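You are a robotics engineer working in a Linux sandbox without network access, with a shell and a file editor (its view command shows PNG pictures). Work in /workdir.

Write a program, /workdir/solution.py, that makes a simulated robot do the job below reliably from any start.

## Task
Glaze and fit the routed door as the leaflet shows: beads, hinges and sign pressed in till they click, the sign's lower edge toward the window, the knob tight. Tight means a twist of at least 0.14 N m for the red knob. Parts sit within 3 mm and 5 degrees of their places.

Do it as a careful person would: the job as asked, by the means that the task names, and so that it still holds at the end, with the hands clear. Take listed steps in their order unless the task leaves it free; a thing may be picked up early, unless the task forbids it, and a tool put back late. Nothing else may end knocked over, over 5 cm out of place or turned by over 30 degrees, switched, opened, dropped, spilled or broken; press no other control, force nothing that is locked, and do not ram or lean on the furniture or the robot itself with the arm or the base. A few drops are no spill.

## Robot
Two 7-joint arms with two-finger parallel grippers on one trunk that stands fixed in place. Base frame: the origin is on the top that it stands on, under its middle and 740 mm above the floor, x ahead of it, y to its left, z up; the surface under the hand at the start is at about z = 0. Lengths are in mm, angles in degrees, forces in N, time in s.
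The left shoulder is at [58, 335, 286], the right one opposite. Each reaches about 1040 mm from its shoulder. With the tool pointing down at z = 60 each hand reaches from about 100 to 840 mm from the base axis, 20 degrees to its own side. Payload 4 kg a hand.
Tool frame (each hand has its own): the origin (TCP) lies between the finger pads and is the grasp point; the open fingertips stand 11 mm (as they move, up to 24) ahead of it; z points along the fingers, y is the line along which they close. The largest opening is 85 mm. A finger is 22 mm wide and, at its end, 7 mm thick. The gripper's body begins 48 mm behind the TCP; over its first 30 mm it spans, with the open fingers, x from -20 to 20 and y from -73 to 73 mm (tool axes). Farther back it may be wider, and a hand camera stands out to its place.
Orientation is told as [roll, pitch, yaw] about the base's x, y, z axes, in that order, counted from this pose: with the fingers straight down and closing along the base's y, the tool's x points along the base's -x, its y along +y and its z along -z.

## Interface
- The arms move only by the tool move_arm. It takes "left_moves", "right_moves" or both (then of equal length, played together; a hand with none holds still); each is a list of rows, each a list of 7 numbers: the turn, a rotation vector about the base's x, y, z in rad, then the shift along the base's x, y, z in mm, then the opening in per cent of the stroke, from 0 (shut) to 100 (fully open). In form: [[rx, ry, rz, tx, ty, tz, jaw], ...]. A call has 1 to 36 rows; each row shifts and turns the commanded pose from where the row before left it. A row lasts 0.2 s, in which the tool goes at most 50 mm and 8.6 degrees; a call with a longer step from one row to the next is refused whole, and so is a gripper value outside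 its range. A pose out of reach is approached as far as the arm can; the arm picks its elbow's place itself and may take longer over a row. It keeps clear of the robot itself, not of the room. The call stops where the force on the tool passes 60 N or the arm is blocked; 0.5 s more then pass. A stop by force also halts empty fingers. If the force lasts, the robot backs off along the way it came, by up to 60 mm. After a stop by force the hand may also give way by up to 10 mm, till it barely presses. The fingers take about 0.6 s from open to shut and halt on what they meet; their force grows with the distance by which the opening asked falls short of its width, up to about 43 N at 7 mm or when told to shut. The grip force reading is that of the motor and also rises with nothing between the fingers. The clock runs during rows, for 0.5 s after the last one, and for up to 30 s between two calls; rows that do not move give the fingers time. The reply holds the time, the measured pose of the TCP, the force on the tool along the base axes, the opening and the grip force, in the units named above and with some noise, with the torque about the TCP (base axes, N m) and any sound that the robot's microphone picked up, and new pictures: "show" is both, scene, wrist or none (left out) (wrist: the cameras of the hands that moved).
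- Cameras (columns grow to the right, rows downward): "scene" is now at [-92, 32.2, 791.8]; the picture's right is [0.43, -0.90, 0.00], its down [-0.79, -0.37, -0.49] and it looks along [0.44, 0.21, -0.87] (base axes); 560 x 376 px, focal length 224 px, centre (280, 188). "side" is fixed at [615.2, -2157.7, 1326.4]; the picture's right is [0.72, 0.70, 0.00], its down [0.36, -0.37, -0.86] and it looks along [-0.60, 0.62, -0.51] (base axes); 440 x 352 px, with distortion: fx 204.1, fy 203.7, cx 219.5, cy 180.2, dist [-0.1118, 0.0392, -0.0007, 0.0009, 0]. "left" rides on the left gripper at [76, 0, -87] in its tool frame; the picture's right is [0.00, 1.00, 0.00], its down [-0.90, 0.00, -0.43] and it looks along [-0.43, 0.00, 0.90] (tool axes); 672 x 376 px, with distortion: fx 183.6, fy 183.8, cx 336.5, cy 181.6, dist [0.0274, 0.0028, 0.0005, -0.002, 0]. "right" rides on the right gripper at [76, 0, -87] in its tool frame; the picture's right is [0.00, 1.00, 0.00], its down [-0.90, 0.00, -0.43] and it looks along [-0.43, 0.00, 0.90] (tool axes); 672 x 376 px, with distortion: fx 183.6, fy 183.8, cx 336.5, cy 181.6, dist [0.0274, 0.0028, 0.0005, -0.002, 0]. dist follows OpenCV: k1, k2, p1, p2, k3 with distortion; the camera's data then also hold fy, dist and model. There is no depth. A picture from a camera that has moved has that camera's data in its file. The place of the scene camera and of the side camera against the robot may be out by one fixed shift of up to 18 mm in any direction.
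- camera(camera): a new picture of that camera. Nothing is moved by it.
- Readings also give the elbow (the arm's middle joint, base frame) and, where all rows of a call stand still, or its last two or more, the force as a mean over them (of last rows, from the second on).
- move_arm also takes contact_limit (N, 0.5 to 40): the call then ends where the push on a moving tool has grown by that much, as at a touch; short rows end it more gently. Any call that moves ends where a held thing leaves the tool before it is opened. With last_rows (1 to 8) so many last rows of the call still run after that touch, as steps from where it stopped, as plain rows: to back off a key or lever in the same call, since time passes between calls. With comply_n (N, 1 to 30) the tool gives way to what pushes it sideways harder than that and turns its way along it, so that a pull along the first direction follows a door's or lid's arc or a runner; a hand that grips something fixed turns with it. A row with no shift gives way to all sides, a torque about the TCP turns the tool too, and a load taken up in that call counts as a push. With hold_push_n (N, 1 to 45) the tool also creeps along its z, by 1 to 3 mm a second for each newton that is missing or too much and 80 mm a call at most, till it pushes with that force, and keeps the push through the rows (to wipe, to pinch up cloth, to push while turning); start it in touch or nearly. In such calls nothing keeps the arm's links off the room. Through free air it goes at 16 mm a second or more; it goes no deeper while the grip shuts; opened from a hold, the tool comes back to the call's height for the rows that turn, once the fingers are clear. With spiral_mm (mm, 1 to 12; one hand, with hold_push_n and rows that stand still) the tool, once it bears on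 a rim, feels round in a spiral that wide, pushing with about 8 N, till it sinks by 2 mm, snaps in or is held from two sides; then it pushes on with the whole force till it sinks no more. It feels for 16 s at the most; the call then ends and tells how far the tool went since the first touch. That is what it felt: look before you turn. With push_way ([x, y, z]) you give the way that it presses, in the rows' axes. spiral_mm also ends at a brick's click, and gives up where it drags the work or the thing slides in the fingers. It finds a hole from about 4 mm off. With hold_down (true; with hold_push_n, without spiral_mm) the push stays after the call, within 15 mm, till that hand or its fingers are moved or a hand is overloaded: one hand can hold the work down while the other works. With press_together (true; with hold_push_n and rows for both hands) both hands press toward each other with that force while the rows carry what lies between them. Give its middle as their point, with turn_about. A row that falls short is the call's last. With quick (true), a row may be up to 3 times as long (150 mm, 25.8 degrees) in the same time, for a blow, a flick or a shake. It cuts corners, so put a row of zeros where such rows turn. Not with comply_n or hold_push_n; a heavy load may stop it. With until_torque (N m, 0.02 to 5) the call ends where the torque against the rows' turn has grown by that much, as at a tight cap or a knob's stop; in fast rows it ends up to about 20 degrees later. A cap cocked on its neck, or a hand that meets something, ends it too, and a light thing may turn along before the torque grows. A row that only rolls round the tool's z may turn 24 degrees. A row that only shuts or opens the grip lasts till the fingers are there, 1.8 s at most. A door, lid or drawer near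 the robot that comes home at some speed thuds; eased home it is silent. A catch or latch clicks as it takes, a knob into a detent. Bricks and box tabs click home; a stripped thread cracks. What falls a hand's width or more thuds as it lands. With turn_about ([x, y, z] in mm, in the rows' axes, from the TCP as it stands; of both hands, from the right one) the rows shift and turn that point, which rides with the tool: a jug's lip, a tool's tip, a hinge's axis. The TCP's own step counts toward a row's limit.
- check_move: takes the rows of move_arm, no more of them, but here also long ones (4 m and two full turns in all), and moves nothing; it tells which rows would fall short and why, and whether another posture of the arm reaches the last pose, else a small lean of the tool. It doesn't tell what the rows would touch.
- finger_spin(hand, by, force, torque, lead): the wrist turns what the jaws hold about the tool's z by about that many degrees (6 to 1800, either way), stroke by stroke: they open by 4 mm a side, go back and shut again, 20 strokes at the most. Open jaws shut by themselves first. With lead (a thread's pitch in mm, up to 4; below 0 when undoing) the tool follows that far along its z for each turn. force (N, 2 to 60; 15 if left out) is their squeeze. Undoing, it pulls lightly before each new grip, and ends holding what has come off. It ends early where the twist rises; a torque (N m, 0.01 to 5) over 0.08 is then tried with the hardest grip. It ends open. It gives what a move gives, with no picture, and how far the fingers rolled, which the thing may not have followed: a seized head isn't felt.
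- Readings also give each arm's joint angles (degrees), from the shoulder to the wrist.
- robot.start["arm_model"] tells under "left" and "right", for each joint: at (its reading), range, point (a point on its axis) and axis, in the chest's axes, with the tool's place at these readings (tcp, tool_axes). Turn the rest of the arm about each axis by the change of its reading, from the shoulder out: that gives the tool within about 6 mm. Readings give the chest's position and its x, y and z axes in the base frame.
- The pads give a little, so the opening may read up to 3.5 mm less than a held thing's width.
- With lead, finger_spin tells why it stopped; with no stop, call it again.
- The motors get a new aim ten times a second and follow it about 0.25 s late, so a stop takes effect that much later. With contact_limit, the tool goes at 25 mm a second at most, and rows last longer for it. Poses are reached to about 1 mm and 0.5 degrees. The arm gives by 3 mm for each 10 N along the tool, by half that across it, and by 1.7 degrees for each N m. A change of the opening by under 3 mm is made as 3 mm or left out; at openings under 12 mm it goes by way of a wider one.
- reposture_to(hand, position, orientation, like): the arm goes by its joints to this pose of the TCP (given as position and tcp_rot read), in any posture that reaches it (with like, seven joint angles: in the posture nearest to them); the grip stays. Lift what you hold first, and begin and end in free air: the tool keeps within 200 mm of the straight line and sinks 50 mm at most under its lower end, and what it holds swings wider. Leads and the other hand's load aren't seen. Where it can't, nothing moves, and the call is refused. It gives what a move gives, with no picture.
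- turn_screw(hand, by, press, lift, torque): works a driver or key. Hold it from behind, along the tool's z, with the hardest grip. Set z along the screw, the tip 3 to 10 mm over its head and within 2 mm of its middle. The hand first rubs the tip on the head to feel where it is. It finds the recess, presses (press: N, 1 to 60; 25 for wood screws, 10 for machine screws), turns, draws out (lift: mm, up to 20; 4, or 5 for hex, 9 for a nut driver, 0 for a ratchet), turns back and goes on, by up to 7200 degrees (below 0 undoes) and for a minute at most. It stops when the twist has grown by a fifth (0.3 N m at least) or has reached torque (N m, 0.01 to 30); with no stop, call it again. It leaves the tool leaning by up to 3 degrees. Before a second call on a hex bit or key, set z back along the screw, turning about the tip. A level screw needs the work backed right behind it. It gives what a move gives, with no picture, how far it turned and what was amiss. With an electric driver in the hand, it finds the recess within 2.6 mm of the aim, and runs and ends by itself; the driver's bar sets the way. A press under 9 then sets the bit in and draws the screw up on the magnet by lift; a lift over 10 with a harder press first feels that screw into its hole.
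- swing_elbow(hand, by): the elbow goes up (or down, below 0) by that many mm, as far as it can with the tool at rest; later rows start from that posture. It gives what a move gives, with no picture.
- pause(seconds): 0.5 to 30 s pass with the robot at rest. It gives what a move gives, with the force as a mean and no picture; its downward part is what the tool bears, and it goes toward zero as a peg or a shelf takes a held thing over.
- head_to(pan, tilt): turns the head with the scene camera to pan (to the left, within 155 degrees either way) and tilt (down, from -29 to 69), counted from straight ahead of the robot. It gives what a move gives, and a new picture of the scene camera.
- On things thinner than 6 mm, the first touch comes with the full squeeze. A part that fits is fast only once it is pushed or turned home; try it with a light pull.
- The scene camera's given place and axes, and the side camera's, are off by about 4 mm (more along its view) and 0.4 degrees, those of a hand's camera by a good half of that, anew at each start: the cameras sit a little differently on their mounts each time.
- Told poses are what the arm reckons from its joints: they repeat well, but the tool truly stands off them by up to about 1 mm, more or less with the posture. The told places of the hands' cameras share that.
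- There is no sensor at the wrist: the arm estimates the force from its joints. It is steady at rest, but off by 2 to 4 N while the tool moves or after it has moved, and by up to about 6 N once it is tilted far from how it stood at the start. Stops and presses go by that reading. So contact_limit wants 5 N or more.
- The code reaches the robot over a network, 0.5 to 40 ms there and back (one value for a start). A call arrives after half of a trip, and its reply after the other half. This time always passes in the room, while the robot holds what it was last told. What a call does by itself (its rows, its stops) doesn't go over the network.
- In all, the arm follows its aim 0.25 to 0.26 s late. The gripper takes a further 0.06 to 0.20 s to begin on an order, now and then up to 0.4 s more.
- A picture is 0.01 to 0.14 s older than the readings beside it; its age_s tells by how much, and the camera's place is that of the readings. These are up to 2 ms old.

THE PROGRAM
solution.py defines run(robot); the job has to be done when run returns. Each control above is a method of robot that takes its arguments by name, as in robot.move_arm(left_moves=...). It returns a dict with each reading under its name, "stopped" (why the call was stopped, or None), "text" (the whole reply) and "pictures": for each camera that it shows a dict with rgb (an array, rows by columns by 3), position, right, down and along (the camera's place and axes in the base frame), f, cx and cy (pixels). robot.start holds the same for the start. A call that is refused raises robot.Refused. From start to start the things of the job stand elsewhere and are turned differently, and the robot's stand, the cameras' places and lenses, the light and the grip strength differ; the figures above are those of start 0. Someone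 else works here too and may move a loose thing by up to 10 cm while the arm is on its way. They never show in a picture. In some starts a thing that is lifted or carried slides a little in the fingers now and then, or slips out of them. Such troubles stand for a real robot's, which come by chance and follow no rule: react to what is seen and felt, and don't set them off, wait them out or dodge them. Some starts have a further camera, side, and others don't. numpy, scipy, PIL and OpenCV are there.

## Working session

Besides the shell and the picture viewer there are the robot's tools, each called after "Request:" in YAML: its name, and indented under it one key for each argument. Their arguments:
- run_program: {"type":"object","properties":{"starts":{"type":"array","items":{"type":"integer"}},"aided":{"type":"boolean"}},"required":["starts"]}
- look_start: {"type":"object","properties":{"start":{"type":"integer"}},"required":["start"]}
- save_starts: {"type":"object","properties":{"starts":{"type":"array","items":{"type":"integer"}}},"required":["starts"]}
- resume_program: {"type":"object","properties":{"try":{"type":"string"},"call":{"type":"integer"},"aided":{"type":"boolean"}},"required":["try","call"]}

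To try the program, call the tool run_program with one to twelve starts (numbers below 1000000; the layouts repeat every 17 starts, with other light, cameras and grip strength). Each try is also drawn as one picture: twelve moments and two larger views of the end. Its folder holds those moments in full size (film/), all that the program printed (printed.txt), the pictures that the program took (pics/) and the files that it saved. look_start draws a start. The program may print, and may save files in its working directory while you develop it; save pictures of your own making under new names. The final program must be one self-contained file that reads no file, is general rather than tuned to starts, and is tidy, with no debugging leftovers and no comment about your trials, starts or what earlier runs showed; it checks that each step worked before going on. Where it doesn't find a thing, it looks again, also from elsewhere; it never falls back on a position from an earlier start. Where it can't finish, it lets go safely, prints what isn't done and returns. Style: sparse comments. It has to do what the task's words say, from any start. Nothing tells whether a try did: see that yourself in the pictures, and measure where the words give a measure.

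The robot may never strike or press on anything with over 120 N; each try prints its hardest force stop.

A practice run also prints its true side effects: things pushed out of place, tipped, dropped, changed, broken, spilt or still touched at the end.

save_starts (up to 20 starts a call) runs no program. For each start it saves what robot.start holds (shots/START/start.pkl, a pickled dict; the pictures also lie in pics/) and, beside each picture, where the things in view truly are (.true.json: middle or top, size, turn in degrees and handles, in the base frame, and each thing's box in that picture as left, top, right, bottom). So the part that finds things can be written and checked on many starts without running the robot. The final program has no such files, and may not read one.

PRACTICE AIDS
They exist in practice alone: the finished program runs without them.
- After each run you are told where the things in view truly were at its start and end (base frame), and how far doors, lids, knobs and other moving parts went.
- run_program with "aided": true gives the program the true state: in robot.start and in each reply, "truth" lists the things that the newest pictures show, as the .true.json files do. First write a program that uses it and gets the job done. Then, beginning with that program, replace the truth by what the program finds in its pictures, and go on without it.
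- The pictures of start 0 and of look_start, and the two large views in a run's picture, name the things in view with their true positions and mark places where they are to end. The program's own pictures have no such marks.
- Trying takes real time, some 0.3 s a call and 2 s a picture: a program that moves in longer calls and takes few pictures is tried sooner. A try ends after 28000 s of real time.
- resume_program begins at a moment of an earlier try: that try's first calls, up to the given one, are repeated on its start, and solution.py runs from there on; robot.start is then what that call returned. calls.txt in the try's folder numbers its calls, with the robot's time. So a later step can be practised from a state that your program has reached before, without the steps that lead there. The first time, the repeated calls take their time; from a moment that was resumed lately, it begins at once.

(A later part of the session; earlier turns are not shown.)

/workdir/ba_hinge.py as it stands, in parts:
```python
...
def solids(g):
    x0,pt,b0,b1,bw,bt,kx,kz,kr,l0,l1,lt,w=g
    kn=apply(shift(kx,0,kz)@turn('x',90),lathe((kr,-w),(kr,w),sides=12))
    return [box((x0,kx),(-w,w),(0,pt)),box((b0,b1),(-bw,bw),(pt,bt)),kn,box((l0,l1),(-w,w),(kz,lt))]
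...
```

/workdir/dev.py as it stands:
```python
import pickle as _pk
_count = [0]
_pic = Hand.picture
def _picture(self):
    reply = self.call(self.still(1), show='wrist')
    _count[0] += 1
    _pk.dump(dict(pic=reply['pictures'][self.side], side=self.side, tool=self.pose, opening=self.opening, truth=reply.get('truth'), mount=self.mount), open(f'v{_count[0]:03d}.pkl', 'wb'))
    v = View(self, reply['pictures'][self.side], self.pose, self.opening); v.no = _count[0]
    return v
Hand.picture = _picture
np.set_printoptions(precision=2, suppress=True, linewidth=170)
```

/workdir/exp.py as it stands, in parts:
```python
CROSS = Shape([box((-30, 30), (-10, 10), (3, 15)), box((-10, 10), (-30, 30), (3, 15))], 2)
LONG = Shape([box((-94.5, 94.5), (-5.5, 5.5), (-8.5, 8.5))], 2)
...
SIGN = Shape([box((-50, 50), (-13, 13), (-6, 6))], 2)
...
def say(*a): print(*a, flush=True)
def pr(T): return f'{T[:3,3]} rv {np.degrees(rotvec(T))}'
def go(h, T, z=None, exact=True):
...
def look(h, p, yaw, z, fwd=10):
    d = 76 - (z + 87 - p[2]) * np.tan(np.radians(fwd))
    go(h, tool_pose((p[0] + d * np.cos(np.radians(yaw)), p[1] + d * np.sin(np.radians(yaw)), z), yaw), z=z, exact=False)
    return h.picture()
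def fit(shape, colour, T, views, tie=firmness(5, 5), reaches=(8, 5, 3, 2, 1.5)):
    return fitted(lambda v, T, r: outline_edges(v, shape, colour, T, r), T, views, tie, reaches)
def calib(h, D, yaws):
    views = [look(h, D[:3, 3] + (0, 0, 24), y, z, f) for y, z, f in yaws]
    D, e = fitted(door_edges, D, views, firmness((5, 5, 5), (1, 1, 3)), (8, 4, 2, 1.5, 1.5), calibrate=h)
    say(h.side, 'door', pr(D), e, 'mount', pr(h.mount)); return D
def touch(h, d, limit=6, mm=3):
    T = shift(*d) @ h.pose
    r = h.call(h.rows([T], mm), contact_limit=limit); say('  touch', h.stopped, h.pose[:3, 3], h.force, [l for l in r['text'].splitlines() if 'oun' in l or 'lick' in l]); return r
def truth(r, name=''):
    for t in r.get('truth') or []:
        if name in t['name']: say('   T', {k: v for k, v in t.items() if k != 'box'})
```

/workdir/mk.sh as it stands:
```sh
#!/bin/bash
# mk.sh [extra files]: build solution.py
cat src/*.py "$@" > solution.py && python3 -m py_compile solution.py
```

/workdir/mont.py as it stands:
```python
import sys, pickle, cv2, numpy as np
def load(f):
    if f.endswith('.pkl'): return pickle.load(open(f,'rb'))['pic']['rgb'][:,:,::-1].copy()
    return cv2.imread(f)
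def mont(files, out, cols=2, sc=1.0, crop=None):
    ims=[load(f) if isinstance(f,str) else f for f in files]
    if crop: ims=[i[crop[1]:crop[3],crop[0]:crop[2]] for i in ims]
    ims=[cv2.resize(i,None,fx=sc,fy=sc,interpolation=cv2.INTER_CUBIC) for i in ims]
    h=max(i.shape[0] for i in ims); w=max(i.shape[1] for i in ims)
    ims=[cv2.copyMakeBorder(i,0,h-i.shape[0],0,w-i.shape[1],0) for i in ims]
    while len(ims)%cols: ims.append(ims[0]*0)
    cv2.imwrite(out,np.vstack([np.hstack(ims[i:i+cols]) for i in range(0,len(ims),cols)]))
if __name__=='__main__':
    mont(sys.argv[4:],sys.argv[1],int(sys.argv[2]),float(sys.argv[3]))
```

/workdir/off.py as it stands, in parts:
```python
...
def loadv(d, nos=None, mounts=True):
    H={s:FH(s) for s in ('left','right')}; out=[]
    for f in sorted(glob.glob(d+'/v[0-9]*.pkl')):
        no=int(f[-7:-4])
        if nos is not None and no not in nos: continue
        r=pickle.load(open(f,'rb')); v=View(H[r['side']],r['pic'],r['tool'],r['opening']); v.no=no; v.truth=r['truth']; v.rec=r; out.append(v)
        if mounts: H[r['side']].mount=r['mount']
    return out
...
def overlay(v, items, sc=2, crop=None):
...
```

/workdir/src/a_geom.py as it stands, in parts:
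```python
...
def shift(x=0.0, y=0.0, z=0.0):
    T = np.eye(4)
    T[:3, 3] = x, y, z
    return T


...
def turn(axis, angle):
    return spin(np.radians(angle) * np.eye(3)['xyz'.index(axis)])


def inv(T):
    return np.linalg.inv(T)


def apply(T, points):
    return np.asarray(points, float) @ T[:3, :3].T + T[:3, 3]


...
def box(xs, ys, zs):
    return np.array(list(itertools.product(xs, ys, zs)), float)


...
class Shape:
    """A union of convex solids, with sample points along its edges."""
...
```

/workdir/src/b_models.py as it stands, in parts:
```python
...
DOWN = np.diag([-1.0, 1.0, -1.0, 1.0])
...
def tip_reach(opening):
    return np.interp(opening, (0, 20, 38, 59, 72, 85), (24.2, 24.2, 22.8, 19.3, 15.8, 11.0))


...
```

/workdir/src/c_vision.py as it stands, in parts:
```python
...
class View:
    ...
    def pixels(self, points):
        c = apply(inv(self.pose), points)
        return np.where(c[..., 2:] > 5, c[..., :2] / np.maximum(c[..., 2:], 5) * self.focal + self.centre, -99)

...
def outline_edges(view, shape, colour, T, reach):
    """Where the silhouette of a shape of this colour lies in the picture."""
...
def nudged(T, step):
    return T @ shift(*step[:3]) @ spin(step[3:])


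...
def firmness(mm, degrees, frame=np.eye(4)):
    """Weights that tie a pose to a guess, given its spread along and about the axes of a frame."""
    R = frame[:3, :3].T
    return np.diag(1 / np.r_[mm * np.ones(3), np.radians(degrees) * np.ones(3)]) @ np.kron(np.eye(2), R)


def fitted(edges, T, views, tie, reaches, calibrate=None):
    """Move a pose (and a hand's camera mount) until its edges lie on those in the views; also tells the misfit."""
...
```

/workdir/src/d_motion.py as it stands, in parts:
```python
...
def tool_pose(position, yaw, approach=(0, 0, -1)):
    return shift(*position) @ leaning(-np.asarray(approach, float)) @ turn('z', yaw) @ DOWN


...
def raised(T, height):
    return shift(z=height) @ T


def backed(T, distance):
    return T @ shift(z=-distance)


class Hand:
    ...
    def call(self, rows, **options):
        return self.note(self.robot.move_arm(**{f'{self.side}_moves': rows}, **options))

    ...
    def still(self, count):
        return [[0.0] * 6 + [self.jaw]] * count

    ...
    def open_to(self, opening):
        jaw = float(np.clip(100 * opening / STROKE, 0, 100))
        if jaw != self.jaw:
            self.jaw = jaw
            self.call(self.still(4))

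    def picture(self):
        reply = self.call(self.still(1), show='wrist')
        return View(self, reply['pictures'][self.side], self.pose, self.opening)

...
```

```bash
cd /workdir && grep -v -E "^(left_|right_|chest|head|time_s|left j|right j)" runs/009_start0/printed.txt | cut -c1-220; grep -E "right_(position|mean)" runs/009_start0/printed.txt | tail -12; cat > sv.py <<'EOF'
import sys
exec(open('off.py').read())
d=glob.glob('runs/'+sys.argv[1]+'*')[0]; nos=[int(a) for a in sys.argv[4:]]
vs=loadv(d,nos or None); ims=[]
for v in vs:
    im=v.rgb[...,::-1].copy(); cv2.putText(im,f'{v.no} {v.rec["side"][0]}',(3,16),0,.6,(0,255,255),2); ims.append(im)
mont(ims,'v/a.png',int(sys.argv[2]),float(sys.argv[3]))
EOF
python3 sv.py 009 3 0.9
```

```text
left door [350.76 209.67   2.05] rv [ 0.01 -0.1   0.57] 0.10790119013914899 mount [ 4.41 -0.17  1.47] rv [ 0.19  0.04 -0.71]
face
  touch None [273.4 268.6  48.5] [ 0.5 -1.2  0.5] []
   z 24.3
ledge
  touch stopped in row 13 (left hand): the force on the tool changed by as much as was asked; the commanded pose now lies on the row's line, as far along as the tool got [304.5 209.2  37.3] [-1.   0.9  0.5] []
   z 13.099999999999998
pocket
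  touch stopped in row 11 (left hand): the force on the tool changed by as much as was asked; the commanded pose now lies on the row's line, as far along as the tool got [349.7 333.4  45.3] [ 0.2 -0.9  0.7] []
   z 21.099999999999998
stud
  touch stopped in row 5 (left hand): the force on the tool changed by as much as was asked; the commanded pose now lies on the row's line, as far along as the tool got [271.8 209.   60.1] [-0.1 -2.6  0.8] []
   z 35.900000000000006
pane [214.3  524.42  27.1 ] rv [ -0.83 -14.66   7.03] 0.4763363216611639
grip 0.0
in hand [ 0.    0.   23.97] rv [127.28 127.28  -0.  ] [ 8.73  1.35 15.77] rv [-130.09 -119.49   -3.11] 0.4572080167023998
[1.35 8.73 8.2 ] rv [0.93 3.79 4.86]
door [ 0.02 -0.18  0.39] rv [-0.   -0.01 -0.04] 0.05299746462327471
  touch None [350.7 200.9  32. ] [-0.3 -1.9  1.1] []
pane z [350.81 209.68   8.05]
   T {'name': 'window pane', 'centre': [211.0, 521.0, 16.0], 'size': [188.0, 114.0, 15.0], 'yaw': -84.0, 'tilt': 9, 'foot_top_z': [0.0, 33.0]}
   T {'name': 'pane rest', 'centre': [315.0, 509.0, 7.0], 'size': [134.0, 80.0, 14.0], 'yaw': 11.0, 'tilt': 0, 'foot_top_z': [0.0, 14.0]}
right door [349.18 209.97   1.38] rv [-0.05 -0.13 -0.34] 0.09305783685649005 mount [ 0.03  0.91 -3.75] rv [-0.15 -0.1   0.13]
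bead [380.47 -10.53   9.44] rv [ 0.93  0.04 -1.96] 0.1505561214064164
grip 11.2
in hand [0.42 0.28 0.2 ] rv [ 0.15  0.35 -0.44] 0.09239015649918576
door [ 0.13  0.37 -0.16] rv [ 0.06  0.   -0.05] 0.041797710772906185
  touch stopped in row 4 (right hand): the force on the tool changed by as much as was asked; the commanded pose now lies on the row's line, as far along as the tool got [401.1 210.3  58.6] [ 1.3  0.  -2.2] []
stopped in row 4 (right hand): the force on the tool changed by as much as was asked; the commanded pose now lies on the row's line, as far along as the tool got
bead z [401.19 210.21  23.9 ]
   T {'name': 'long glazing bead', 'centre': [402.0, 211.0, 26.0], 'size': [189.0, 11.0, 17.0], 'yaw': 90.0, 'tilt': 0, 'foot_top_z': [17.0, 34.0]}
   T {'name': 'long glazing bead', 'centre': [380.0, -44.0, 9.0], 'size': [189.0, 11.0, 17.0], 'yaw': -2.0, 'tilt': 0, 'foot_top_z': [0.0, 17.0]}
   T {'name': 'short glazing bead', 'centre': [439.0, -146.0, 6.0], 'size': [11.0, 92.0, 17.0], 'yaw': -2.0, 'tilt': 90, 'foot_top_z': [0.0, 11.0]}
   T {'name': 'short glazing bead', 'centre': [146.0, 16.0, 6.0], 'size': [11.0, 92.0, 17.0], 'yaw': -74.0, 'tilt': 90, 'foot_top_z': [0.0, 11.0]}
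   T {'name': 'window pane', 'centre': [211.0, 521.0, 16.0], 'size': [188.0, 114.0, 15.0], 'yaw': -84.0, 'tilt': 9, 'foot_top_z': [0.0, 33.0]}
   T {'name': 'pane rest', 'centre': [315.0, 509.0, 7.0], 'size': [134.0, 80.0, 14.0], 'yaw': 11.0, 'tilt': 0, 'foot_top_z': [0.0, 14.0]}
right_position: [300.4, -249.6, 330.3]
right_position: [401.1, 210.3, 58.6]
right_position: [401.4, 210.2, 56.3]
right_mean force: [1.77, -2.42, 0.03]
right_position: [401.7, 210.4, 55.6]
right_mean force: [0.88, -2.48, 3.93]
right_position: [401.8, 210.4, 55.4]
right_mean force: [-1.25, -4.79, 8.62]
right_position: [401.8, 210.0, 54.2]
right_mean force: [-1.36, -4.82, 11.95]
```

View /workdir/v/a.png

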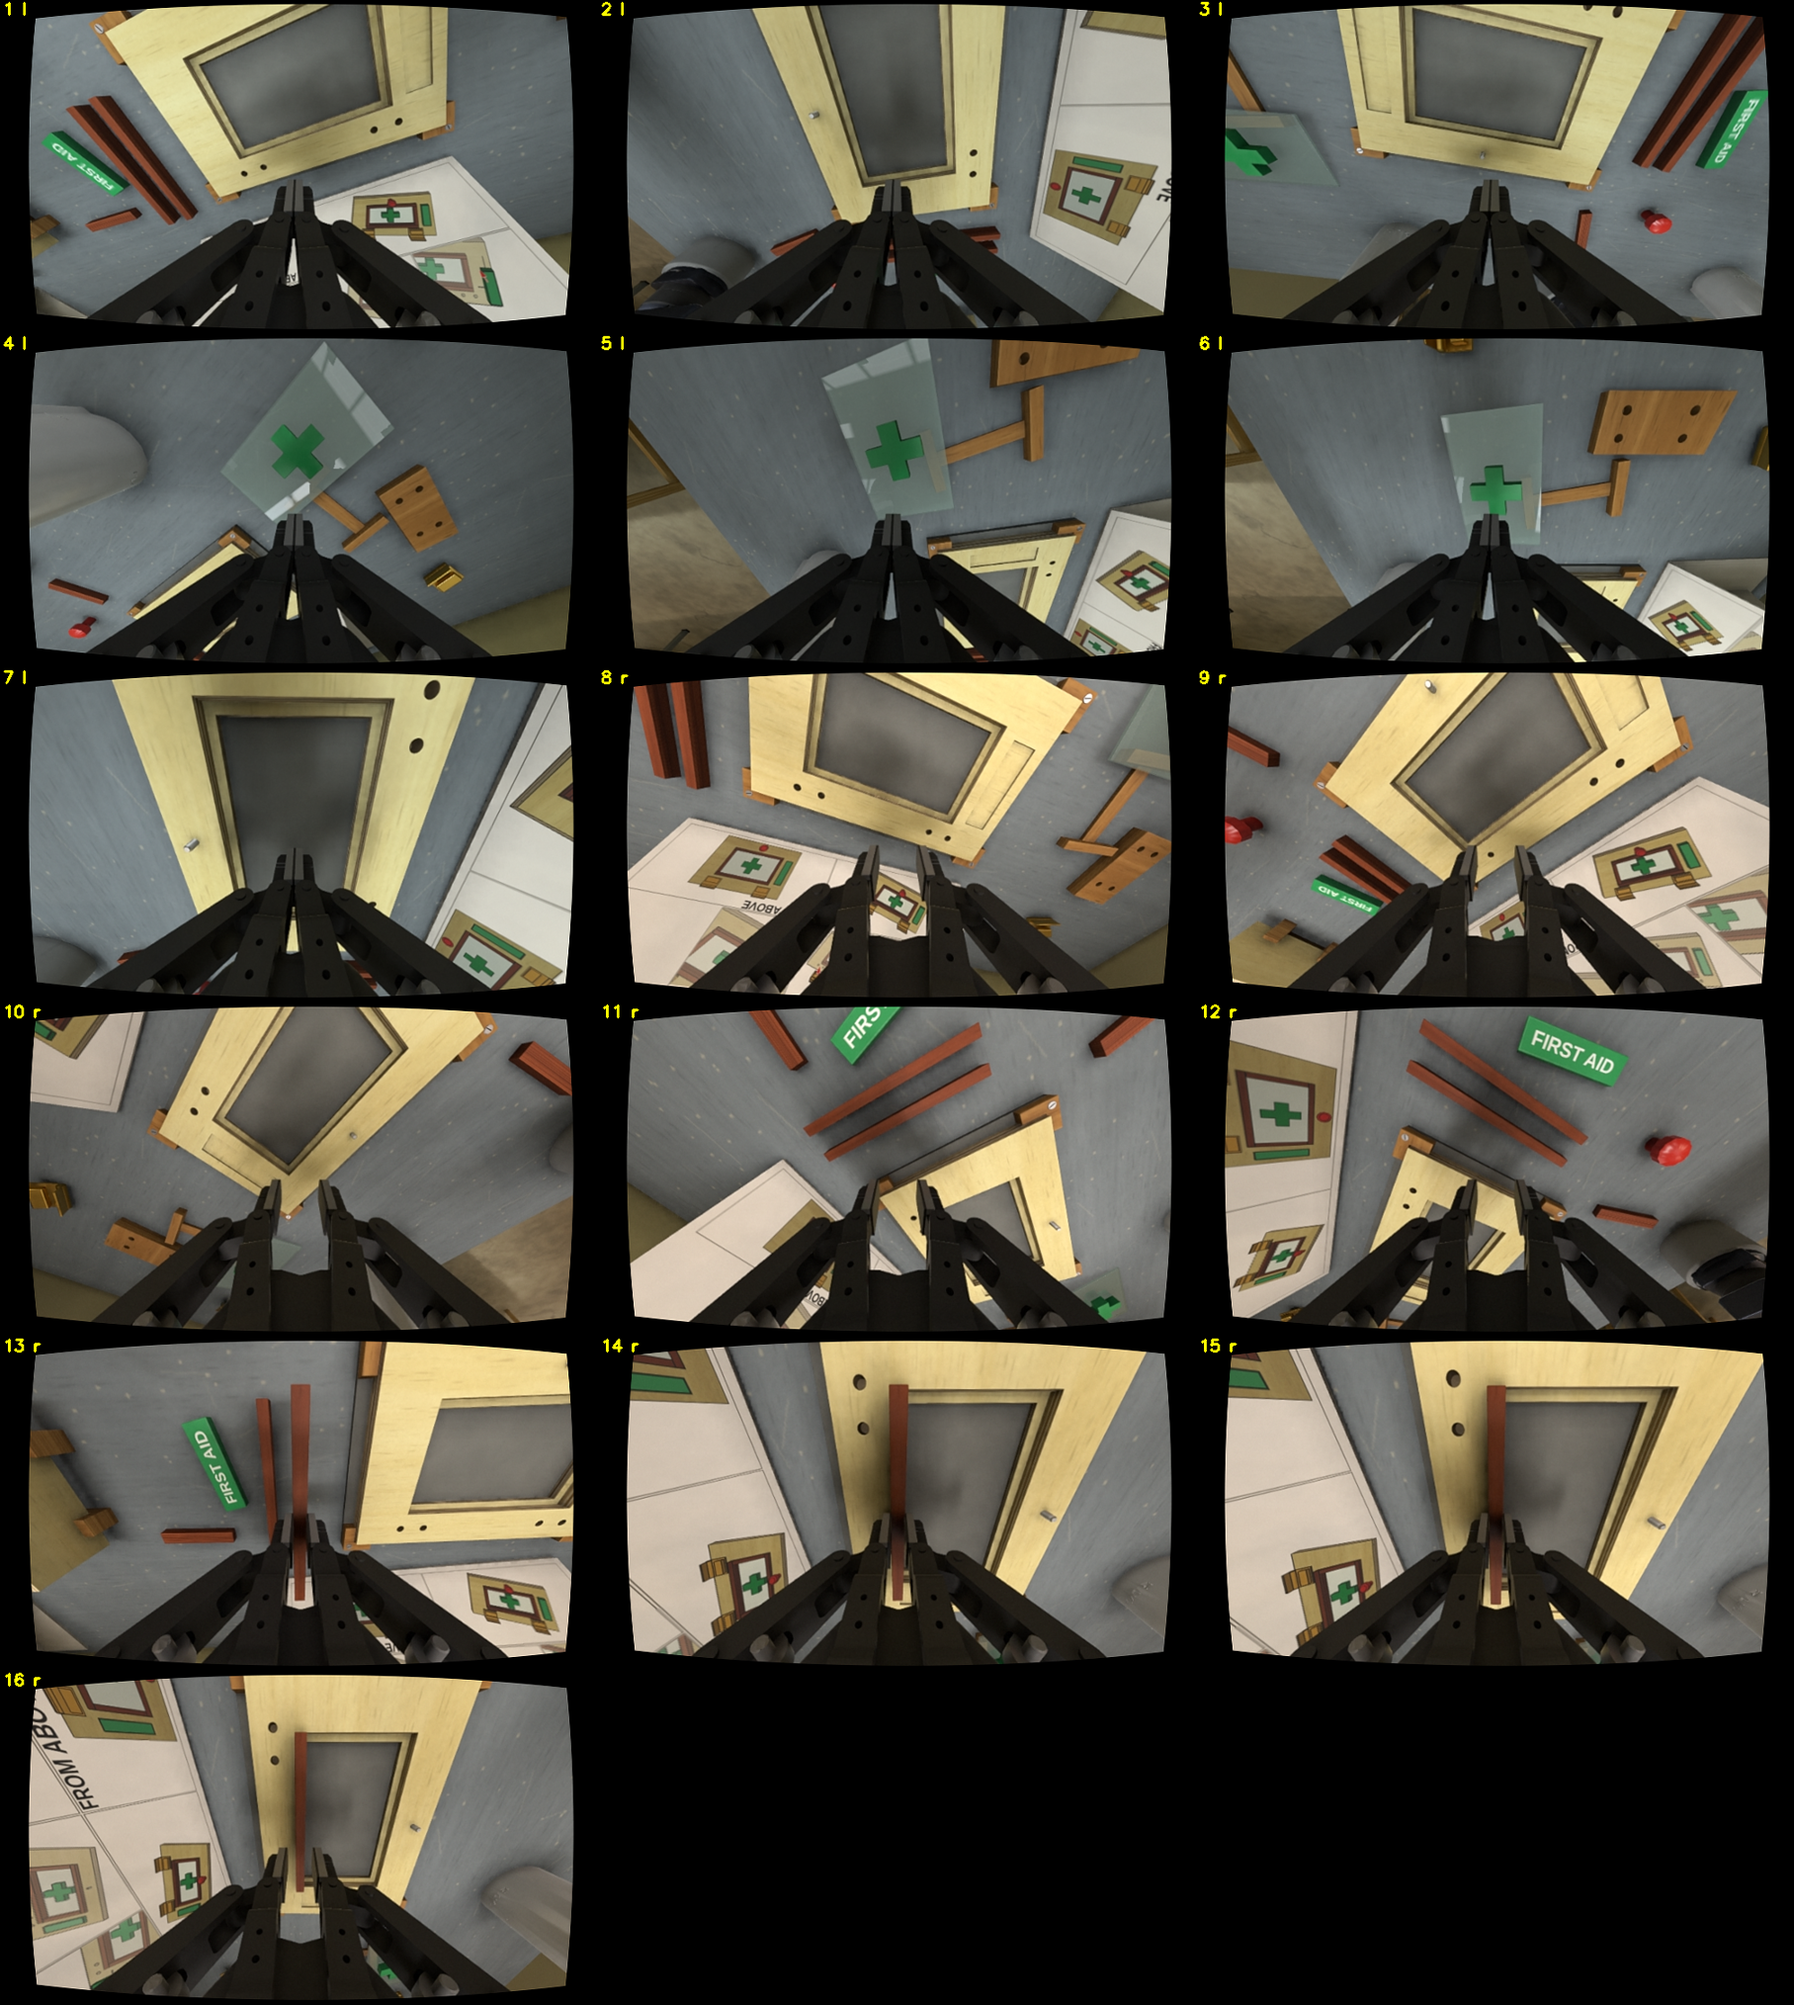

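```bash
cd /workdir && cat > t5.py <<'EOF'
exec(open('off.py').read()); exec(open('exp.py').read())
vs=loadv('runs/009_start0'); V={v.no:v for v in vs}
P=shift(211,521,16)@turn('z',6)@turn('y',-9)@shift(z=-7.5)
Q,e=fit(CROSS,'green',P,[V[4],V[5],V[6]],firmness(10,15)); say(pr(Q),e)
ims=[overlay(V[i],[(CROSS,T)],4,110) for T in (P,Q) for i in (4,5,6)]
ims+= [cv2.resize(V[7].rgb[10:120,x:x+110,::-1],None,fx=4,fy=4,interpolation=cv2.INTER_CUBIC) for x in (200,370)]+[cv2.resize(V[16].rgb[40:150,300:410,::-1],None,fx=4,fy=4,interpolation=cv2.INTER_CUBIC)]
mont(ims,'v/a.png',3)
EOF
python3 t5.py
```

```text
[213.2  524.37  19.33] rv [-1.23 -9.34  6.14] 0.6982235611110075
```

View /workdir/v/a.png

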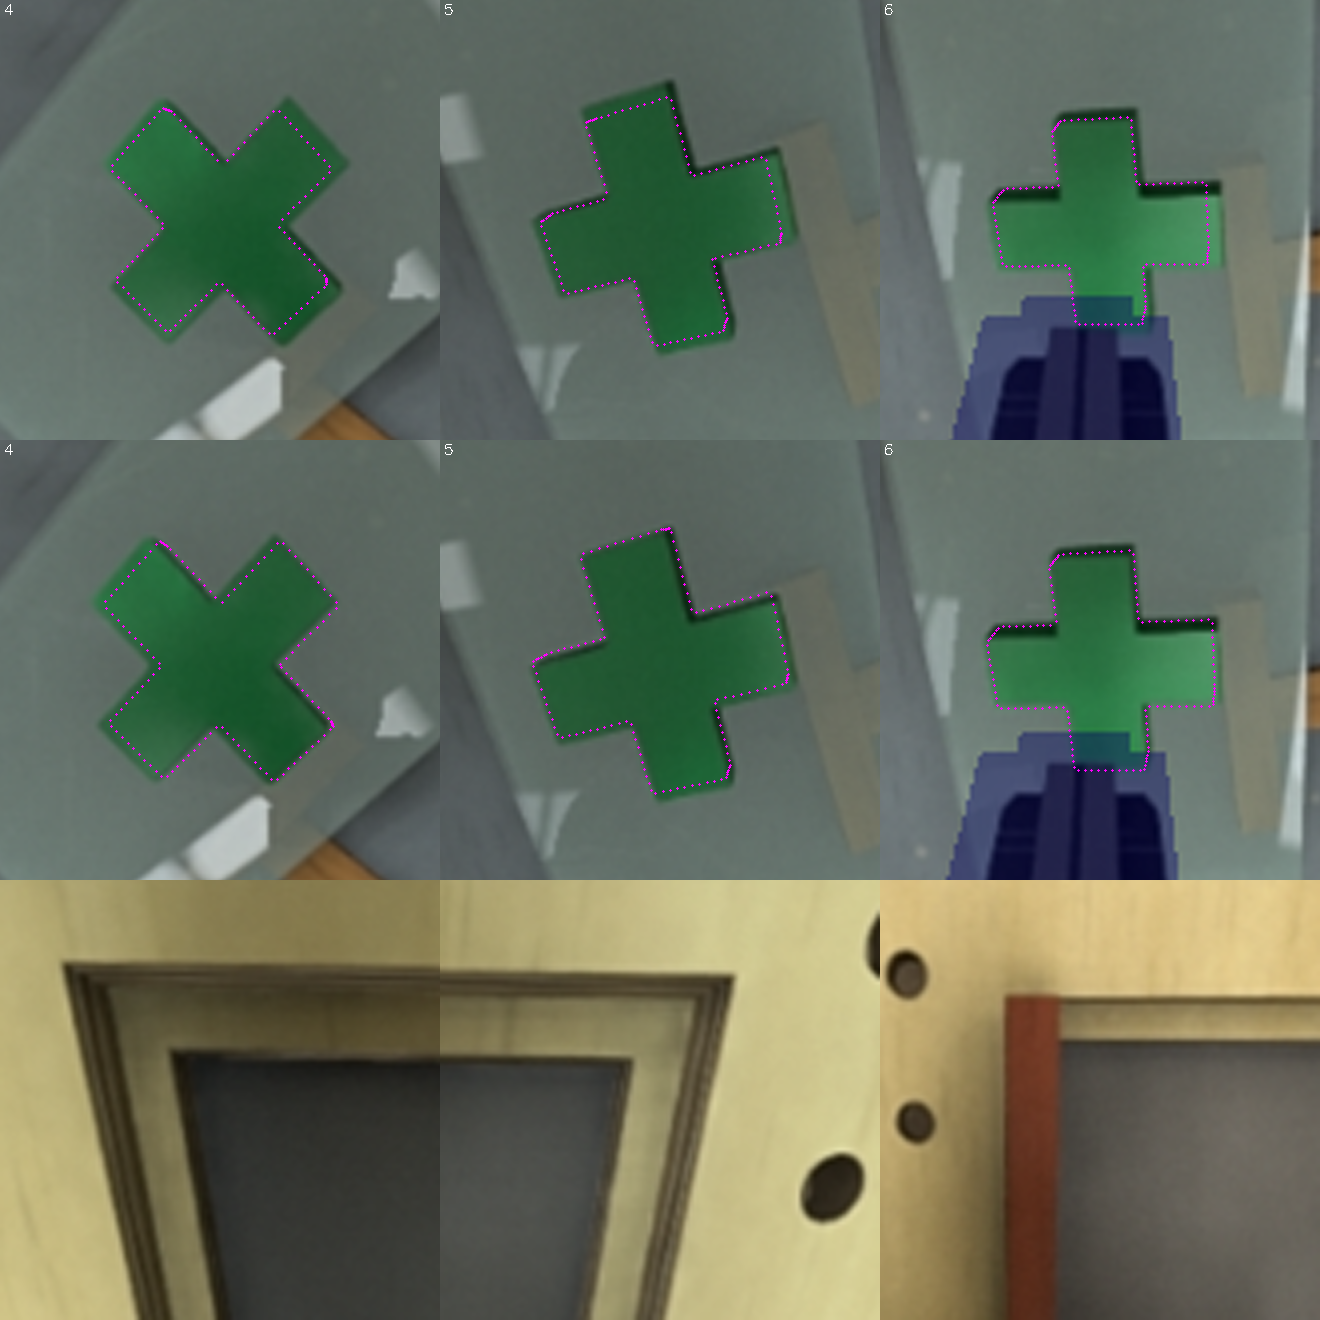

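```bash
cd /workdir && cat > sfit.py <<'EOF'
from scipy.optimize import least_squares
def barycentric(S):
    C=S.corners; W=[]; off=0; pairs=[]
    for c in S.solids:
        pairs+=[(off+a,off+b) for a,b in itertools.combinations(range(len(c)),2)]; off+=len(c)
    pairs=np.array(pairs); A=C[pairs[:,0]]; d=C[pairs[:,1]]-A
    def f(P):
        t=((P[:,None]-A)*d).sum(-1)/(d*d).sum(-1); e=np.linalg.norm(A+t[...,None]*d-P[:,None],axis=-1)+(np.abs(t-.5)>.5)
        j=e.argmin(1); return pairs[j,0],pairs[j,1],t[np.arange(len(P)),j][:,None]
    return f
def shapefit(solids,g0,colour,groups,gs=1.0,tie=(5,5),reaches=(4,3,2,1.5,1.5),mount=True,pv=(.3,.06)):
    """groups: [(T, views)] or [(H, views, holders)]"""
    g0=np.array(g0,float); n=len(g0); views=[v for g in groups for v in g[1]]; hands=list({id(v.hand):v.hand for v in views}.values()); m0=[h.mount.copy() for h in hands]
    x=np.r_[g0,np.zeros(6*len(groups)+6*len(hands)+6*len(views))]
    def un(x):
        r=x[n:].reshape(-1,6); Ts=[nudged(g[0],r[i]) for i,g in enumerate(groups)]
        for i,h in enumerate(hands): h.mount=nudged(m0[i],r[len(groups)+i])
        out=[];k=len(groups)+len(hands)
        for T,g in zip(Ts,groups):
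            for j,v in enumerate(g[1]):
                out.append(nudged((g[2][j] if len(g)>2 else np.eye(4))@T,r[k])); k+=1
        return x[:n],Ts,out,r
    sig=lambda a,b: np.r_[[a]*3,[np.radians(b)]*3]
    for reach in reaches:
        g,Ts,Tv,r=un(x); S=Shape(solids(g),1.5); bc=barycentric(S); M=[]
        for v,T in zip(views,Tv):
            p,uv,ac,w=outline_edges(v,S,colour,T,reach); M.append((*bc(p),uv,ac,w))
        def res(x):
            g,Ts,Tv,r=un(x); C=np.vstack(solids(g))
            e=[((v.pixels(apply(T,C[a]*(1-t)+C[b]*t))-uv)*ac).sum(1)*np.sqrt(w) for v,T,(a,b,t,uv,ac,w) in zip(views,Tv,M)]
            k=len(groups); return np.r_[np.concatenate(e),(g-g0)*.3/gs,(r[:k]/sig(*tie)).ravel()*.5,(r[k:k+len(hands)]/(sig(1.5,.15) if mount else sig(.01,.001))).ravel(),(r[k+len(hands):]/sig(*pv)).ravel()]
        x=least_squares(res,x,loss='soft_l1',f_scale=.3,x_scale='jac',max_nfev=10).x
        print(x[:n],round(np.median(np.abs(res(x))),3))
    g,Ts,Tv,r=un(x); return g,Ts,Tv,views
EOF
cat > t5.py <<'EOF'
exec(open('off.py').read()); exec(open('exp.py').read()); exec(open('sfit.py').read())
vs=loadv('runs/009_start0'); V={v.no:v for v in vs}
for ids in ((1,2,3,7),(8,9,10,11,12,14,16)):
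    h=V[ids[0]].hand; h.mount=np.eye(4)
    D,e=fitted(door_edges,shift(350,210,0),[V[i] for i in ids],firmness((5,5,.02),(.01,.01,3)),(8,4,2,1.5,1.5),calibrate=h); say(pr(D),e,pr(h.mount))
P=shift(211,521,16)@turn('z',6)@turn('y',-9)@shift(z=-7.5)
cross=lambda g:[box((-g[0],g[0]),(-g[1],g[1]),(g[2],15)),box((-g[1],g[1]),(-g[0],g[0]),(g[2],15))]
g,Ts,Tv,views=shapefit(cross,[32,10.5,3],'green',[(P,[V[4],V[5],V[6]])],gs=2,tie=(.5,1),mount=False); say(pr(Ts[0]@shift(z=7.5)))
B=shift(381,-11,8.5)@turn('z',-2); B2=shift(380,-44,8.5)@turn('z',-2)
bx=lambda g:[box((-g[0],g[0]),(-g[1],g[1]),(-g[2],g[2]))]
g,Ts,Tv,views=shapefit(bx,[94.5,5.5,8.5],'brown',[(B,[V[11],V[12]]),(B2,[V[11],V[12],V[13]])],tie=(.5,1),mount=False); say(pr(Ts[0]),pr(Ts[1]))
g,Ts,Tv,views=shapefit(bx,[50,13,6],'green',[(shift(349,-98,6)@turn('z',12),[V[11],V[12],V[13]])],tie=(.5,1),mount=False); say(pr(Ts[0]))
EOF
python3 t5.py
```

```text
[350.77 209.63   0.  ] rv [ 0.01 -0.    0.45] 0.15108296918090536 [ 4.52 -1.15  3.44] rv [ 0.18 -0.03 -0.62]
[349.22 210.02   0.  ] rv [ 0.  -0.  -0.1] 0.1356391400197669 [-0.15  0.22 -2.59] rv [-0.19  0.05 -0.05]
[32.87 10.95  4.34] 0.095
[32.89 10.97  4.69] 0.091
[32.89 10.97  4.71] 0.088
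[32.89 10.97  4.71] 0.088
[32.89 10.97  4.71] 0.091
[212.12 521.82  16.11] rv [ 0.6  -9.35  6.19]
[94.42  5.42  8.26] 0.073
[94.42  5.42  8.23] 0.078
[94.45  5.43  8.2 ] 0.085
[94.42  5.42  8.26] 0.076
[94.44  5.43  8.21] 0.085
[380.46 -10.64   8.5 ] rv [ 0.28  0.18 -1.76] [379.32 -43.75   8.41] rv [ 0.01 -0.03 -2.17]
[49.67 12.55  5.86] 0.123
[49.65 12.62  5.71] 0.117
[49.69 12.63  5.69] 0.119
[49.7  12.63  5.68] 0.118
[49.71 12.63  5.68] 0.118
[348.7  -97.21   6.14] rv [-1.93 -0.21 12.45]
```

```bash
cd /workdir
sed -i 's/^REBATE_FLOOR = .*/REBATE_FLOOR = 13.0/; s/^POCKET_FLOOR = .*/POCKET_FLOOR = 21.0/; s/^GLASS = .*/GLASS = 4.0/' src/b_models.py
sed -i 's/^CROSS = .*/CROSS = Shape([box((-33, 33), (-11, 11), (4, 15)), box((-11, 11), (-33, 33), (4, 15))], 2)/; s/^SIGN = .*/SIGN = Shape([box((-49.7, 49.7), (-12.65, 12.65), (-5.7, 5.7))], 2)/; s/firmness((5, 5, 5), (1, 1, 3))/firmness((5, 5, .05), (.01, .01, 3))/' exp.py
cat >> dev.py <<'EOF'
_note = Hand.note
def _note2(self, reply):
    for l in reply['text'].splitlines():
        if not l.startswith(('left_', 'right_', 'left joints', 'right joints', 'chest', 'head', 'time_s', 'stopped in row')): print('   >>', reply.get('time_s'), l[:200])
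    extra = [k for k in reply if not k.startswith(('left', 'right', 'chest', 'head', 'time_s', 'stopped', 'text', 'pictures', 'truth', 'arm_model'))]
    if extra: print('   >> keys', {k: reply[k] for k in extra})
    return _note(self, reply)
Hand.note = _note2
EOF
cat >> exp.py <<'EOF'
def calib2(h, D, spots):
    views = [look(h, apply(D, (x, y, 24)), yaw, z, 5) for x, y, yaw, z in spots]
    D, e = fitted(door_edges, D, views, firmness((5, 5, .05), (.01, .01, 3)), (8, 4, 2, 1.5, 1.5), calibrate=h)
    say(h.side, 'door', pr(D), e, 'mount', pr(h.mount)); return D
def servo(h, shape, colour, H, D, rel, lift, tie=firmness(2, 2), n=2):
    for i in range(n):
        G = D @ shift(z=lift) @ rel @ inv(H); go(h, G, 90 if i == 0 else None); v = h.picture()
        D2, e = fitted(door_edges, D, [v], firmness((2, 2, .5), (.05, .05, 1)), (3, 2, 1.5))
        Q, e2 = fit(shape, colour, h.pose @ H, [v], tie, (4, 2, 1.5))
        say(' servo', v.no, 'door', pr(inv(D) @ D2), round(e, 2), 'part', pr(inv(H) @ inv(h.pose) @ Q), round(e2, 2)); D = D2; H = inv(h.pose) @ Q
    go(h, D @ shift(z=lift) @ rel @ inv(H)); return H, D
def press(h, H, D, rel, n, step=2):
    f0 = h.force.copy(); touch(h, (0, 0, -22), 5, 2); say('  at', pr(inv(D @ rel) @ h.pose @ H))
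    for i in range(n):
        r = h.call([[0, 0, 0, 0, 0, -step, h.jaw]] + h.still(2)); say('  press', pr(inv(D @ rel) @ h.pose @ H), h.force - f0, h.opening)
        if 'click' in r['text']: break
EOF
cat > body.py <<'EOF'
def run(robot):
    L, R = Hand(robot, 'left'), Hand(robot, 'right')
    go(R, tool_pose((300, -250, 330), -30), 330, False)
    L.open_to(0)
    D = calib2(L, shift(350, 210, 0), [(0, 100, -90, 110), (0, -100, -90, 110), (0, 0, 0, 110), (0, 0, -180, 110)])
    P = shift(211, 521, 16) @ turn('z', 6) @ shift(z=-7.5)
    vs = [look(L, P[:3, 3], y, 110) for y in (-10, -110)]
    P, e = fit(CROSS, 'green', P, vs, firmness(10, 15)); say('pane', pr(P), e)
    L.open_to(85)
    G = P @ shift(z=4 + 1.5 + tip_reach(64)) @ turn('z', -90) @ DOWN
    go(L, backed(G, 30), 100); go(L, G); L.open_to(0); say('grip', L.opening)
    go(L, backed(G, 3), exact=False); go(L, raised(L.pose, 40)); H = inv(G) @ P
    rel = shift(z=13)
    H, D = servo(L, CROSS, 'green', H, D, rel, 15, firmness((1, 2, .5), (2, .1, .1)))
    press(L, H, D, rel, 2)
    L.open_to(75); go(L, raised(L.pose, 60)); r = robot.camera(camera='left'); truth(r, 'window')
    go(L, tool_pose((300, 600, 330), -60), 330, False)
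    R.open_to(24)
    D = calib2(R, D, [(0, -100, 90, 110), (0, 80, 90, 110), (0, 0, 0, 110), (0, 0, 130, 110)])
    for B, x in ((shift(381, -11, 8.5) @ turn('z', -2), 52.2), (shift(380, -44, 8.5) @ turn('z', -2), -52.2)):
        R.open_to(24)
        vs = [look(R, B[:3, 3], y, 100) for y in (60, 120)]
        B, e = fit(LONG, 'brown', B, vs, firmness((5, 5, .1), (.1, .1, 5))); say('bead', pr(B), e)
        G = B @ shift(z=8.5 - 6.5 + 24.2) @ DOWN
        go(R, backed(G, 30), 100); go(R, G); R.open_to(0); say('grip', R.opening)
        go(R, raised(R.pose, 60)); H = inv(G) @ B
        rel = shift(x, 0, 17 + 8.5) @ turn('z', 90)
        H, D = servo(R, LONG, 'brown', H, D, rel, 10, firmness((2, .5, .5), (.05, 1, .5)))
        press(R, H, D, rel, 10)
        R.picture(); R.open_to(20); go(R, raised(R.pose, 60)); R.picture(); r = robot.camera(camera='right'); truth(r, 'long')
    S = shift(349, -98, 6) @ turn('z', 12)
    vs = [look(R, S[:3, 3], y, 100) for y in (30, 100)]
    S, e = fit(SIGN, 'green', S, vs, firmness((5, 5, .1), (.1, .1, 5))); say('sign', pr(S), e)
    R.open_to(40)
    G = S @ shift(z=6 - 7 + 24) @ DOWN
    go(R, backed(G, 30), 100); go(R, G); R.open_to(0); say('grip', R.opening)
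    go(R, raised(R.pose, 60)); H = inv(G) @ S
    rel = shift(0, 123, 21 + 6)
    H, D = servo(R, SIGN, 'green', H, D, rel, 6, firmness((2, .5, .5), (.05, 1, .5)))
    press(R, H, D, rel, 10)
    R.picture(); R.open_to(36); go(R, raised(R.pose, 60)); R.picture(); r = robot.camera(camera='right'); truth(r, 'sign')
    say('STATE', repr(L.mount.tolist()), repr(R.mount.tolist()))
EOF
./mk.sh dev.py exp.py body.py
```

```text
(no output)
```

Request:
run_program:
  starts: [0]
  aided: true

```text
start 0: the program ran to its end; ended at 365 s after 220 calls; force stops 0; side effects: none; picture: runs/010_start0/film.png
truly, at the start (base frame, mm): window pane middle [211.0, 521.0, 16.0], turned -84.0 degrees; long glazing bead middle [381.0, -11.0, 9.0], turned -2.0 degrees; long glazing bead middle [380.0, -44.0, 9.0], turned -2.0 degrees; short glazing bead middle [439.0, -146.0, 6.0], turned -2.0 degrees; short glazing bead middle [146.0, 16.0, 6.0], turned -74.0 degrees; first aid sign middle [349.0, -98.0, 6.0], turned 102.0 degrees; knock-in hinge middle [170.0, 688.0, 13.0], turned 86.0 degrees; knock-in hinge middle [548.0, 580.0, 13.0], turned 109.0 degrees; red knob middle [201.0, -79.0, 16.0], turned -100.0 degrees; hinge block middle [390.0, 600.0, 8.0], turned -90.0 degrees; routed door frame middle [350.0, 210.0, 21.0], turned -90.0 degrees; pane rest middle [315.0, 509.0, 7.0], turned 11.0 degrees; leaflet middle [615.0, 177.0, 133.0], turned -87.0 degrees; end board middle [360.0, -266.0, 46.0], turned -90.0 degrees; end board middle [360.0, -310.0, 46.0], turned -90.0 degrees
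truly, at the end (base frame, mm): window pane middle [211.0, 521.0, 16.0], turned -84.0 degrees; long glazing bead middle [402.0, 210.0, 25.0], turned 90.0 degrees; long glazing bead middle [298.0, 210.0, 25.0], turned 90.0 degrees; short glazing bead middle [439.0, -146.0, 6.0], turned -2.0 degrees; short glazing bead middle [146.0, 16.0, 6.0], turned -74.0 degrees; first aid sign middle [348.0, 333.0, 29.0], turned 89.0 degrees; knock-in hinge middle [548.0, 580.0, 13.0], turned 109.0 degrees; red knob middle [201.0, -79.0, 16.0], turned -100.0 degrees; routed door frame middle [350.0, 210.0, 21.0], turned -90.0 degrees; pane rest middle [315.0, 509.0, 7.0], turned 11.0 degrees; hinge block middle [390.0, 600.0, 8.0], turned -90.0 degrees; leaflet middle [615.0, 177.0, 133.0], turned -87.0 degrees
nap'}
  press [ 0.22  0.05 -1.82] rv [ 0.1  -0.13 -0.03] [ -5.6 -10.6  22.5] 10.9
  press [ 0.22  0.05 -1.82] rv [ 0.1  -0.13 -0.03] [ -5.5 -11.2  25.5] 10.9
  press [ 0.22  0.05 -1.82] rv [ 0.1  -0.13 -0.03] [ -6.3 -12.5  28.9] 10.9
   T {'name': 'long glazing bead', 'centre': [402.0, 209.0, 25.0], 'size': [189.0, 11.0, 17.0], 'yaw': 90.0, 'tilt': 0, 'foot_top_z': [16.0, 33.0]}
   T {'name': 'long glazing bead', 'centre': [297.0, 209.0, 25.0], 'size': [189.0, 11.0, 17.0], 'yaw': 90.0, 'tilt': 0, 'foot_top_z': [16.0, 33.0]}
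sign [349.3  -97.09   5.97] rv [-0.01 -0.   12.43] 0.19626714084884173
grip 26.0
 servo 27 door [0.2  0.53 0.22] rv [-0.05 -0.04 -0.25] 0.12 part [1.4  0.17 0.38] rv [ 0.    2.13 -0.13] 0.17
 servo 28 door [ 0.17 -0.21 -0.15] rv [-0.02 -0.01  0.02] 0.11 part [ 0.87 -0.22 -0.02] rv [0.   0.84 0.13] 0.07
  touch stopped in row 4 (right hand): the force on the tool changed by as much as was asked; the commanded pose now lies on the row's line, as far along as the tool got [347.4 334.1  55.4] [ 1.8 -1.6 -0.4] []
  at [-0.11  1.05  5.91] rv [0.29 0.23 0.17]
  press [-0.23  1.06  6.12] rv [0.59 0.03 0.09] [-0.8 -2.4  0.9] 26.0
  press [-0.17  1.17  6.02] rv [0.59 0.13 0.19] [-0.8 -3.2  2.9] 26.0
  press [-0.15  1.17  5.8 ] rv [0.59 0.33 0.19] [-0.9 -3.9  5.3] 26.0
  press [-0.13  1.27  5.59] rv [0.59 0.53 0.18] [-1.  -4.5  7.8] 26.0
  press [-0.13  1.37  4.59] rv [0.59 0.53 0.18] [-1.4 -4.3  8.8] 26.0
  press [0.06 1.47 3.29] rv [0.59 0.53 0.18] [-1.7 -4.3  9.6] 26.0
  press [0.04 1.51 3.3 ] rv [0.69 0.33 0.19] [-1.4 -5.  11.7] 26.0
  press [0.04 1.51 3.3 ] rv [0.69 0.33 0.19] [-2.  -6.3 14.2] 26.0
  press [0.08 1.59 3.31] rv [0.89 0.23 0.2 ] [-2.8 -6.5 16.7] 26.0
  press [0.12 1.69 3.22] rv [0.89 0.13 0.2 ] [-3.3 -7.8 19.2] 26.0
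   T {'name': 'first aid sign', 'centre': [348.0, 333.0, 29.0], 'size': [26.0, 100.0, 12.0], 'yaw': 89.0, 'tilt': 2, 'foot_top_z': [21.0, 36.0]}
STATE [[0.9999889646900785, 0.0038002848487561913, -0.002761943723853397, 4.176442280956307], [-0.0038089673927574454, 0.9999877996560868, -0.00314520371023845, -1.110990265342955], [0.002749957357183841, 0.003155689155525542, 0.9999912396418718, 3.489538665869805], [0.0, 0.0, 0.0, 1.0]] [[0.9999996352166027, -2.881247424410313e-06, 0.0008541418853422222, -0.30712784418765277], [-7.967006711598825e-07, 0.9999907292086063, 0.004305983767524008, 0.06958755878650676], [-0.0008541463733756418, -0.004305982877268057, 0.9999903644262947, -2.392085127529844], [0.0, 0.0, 0.0, 1.0]]
```

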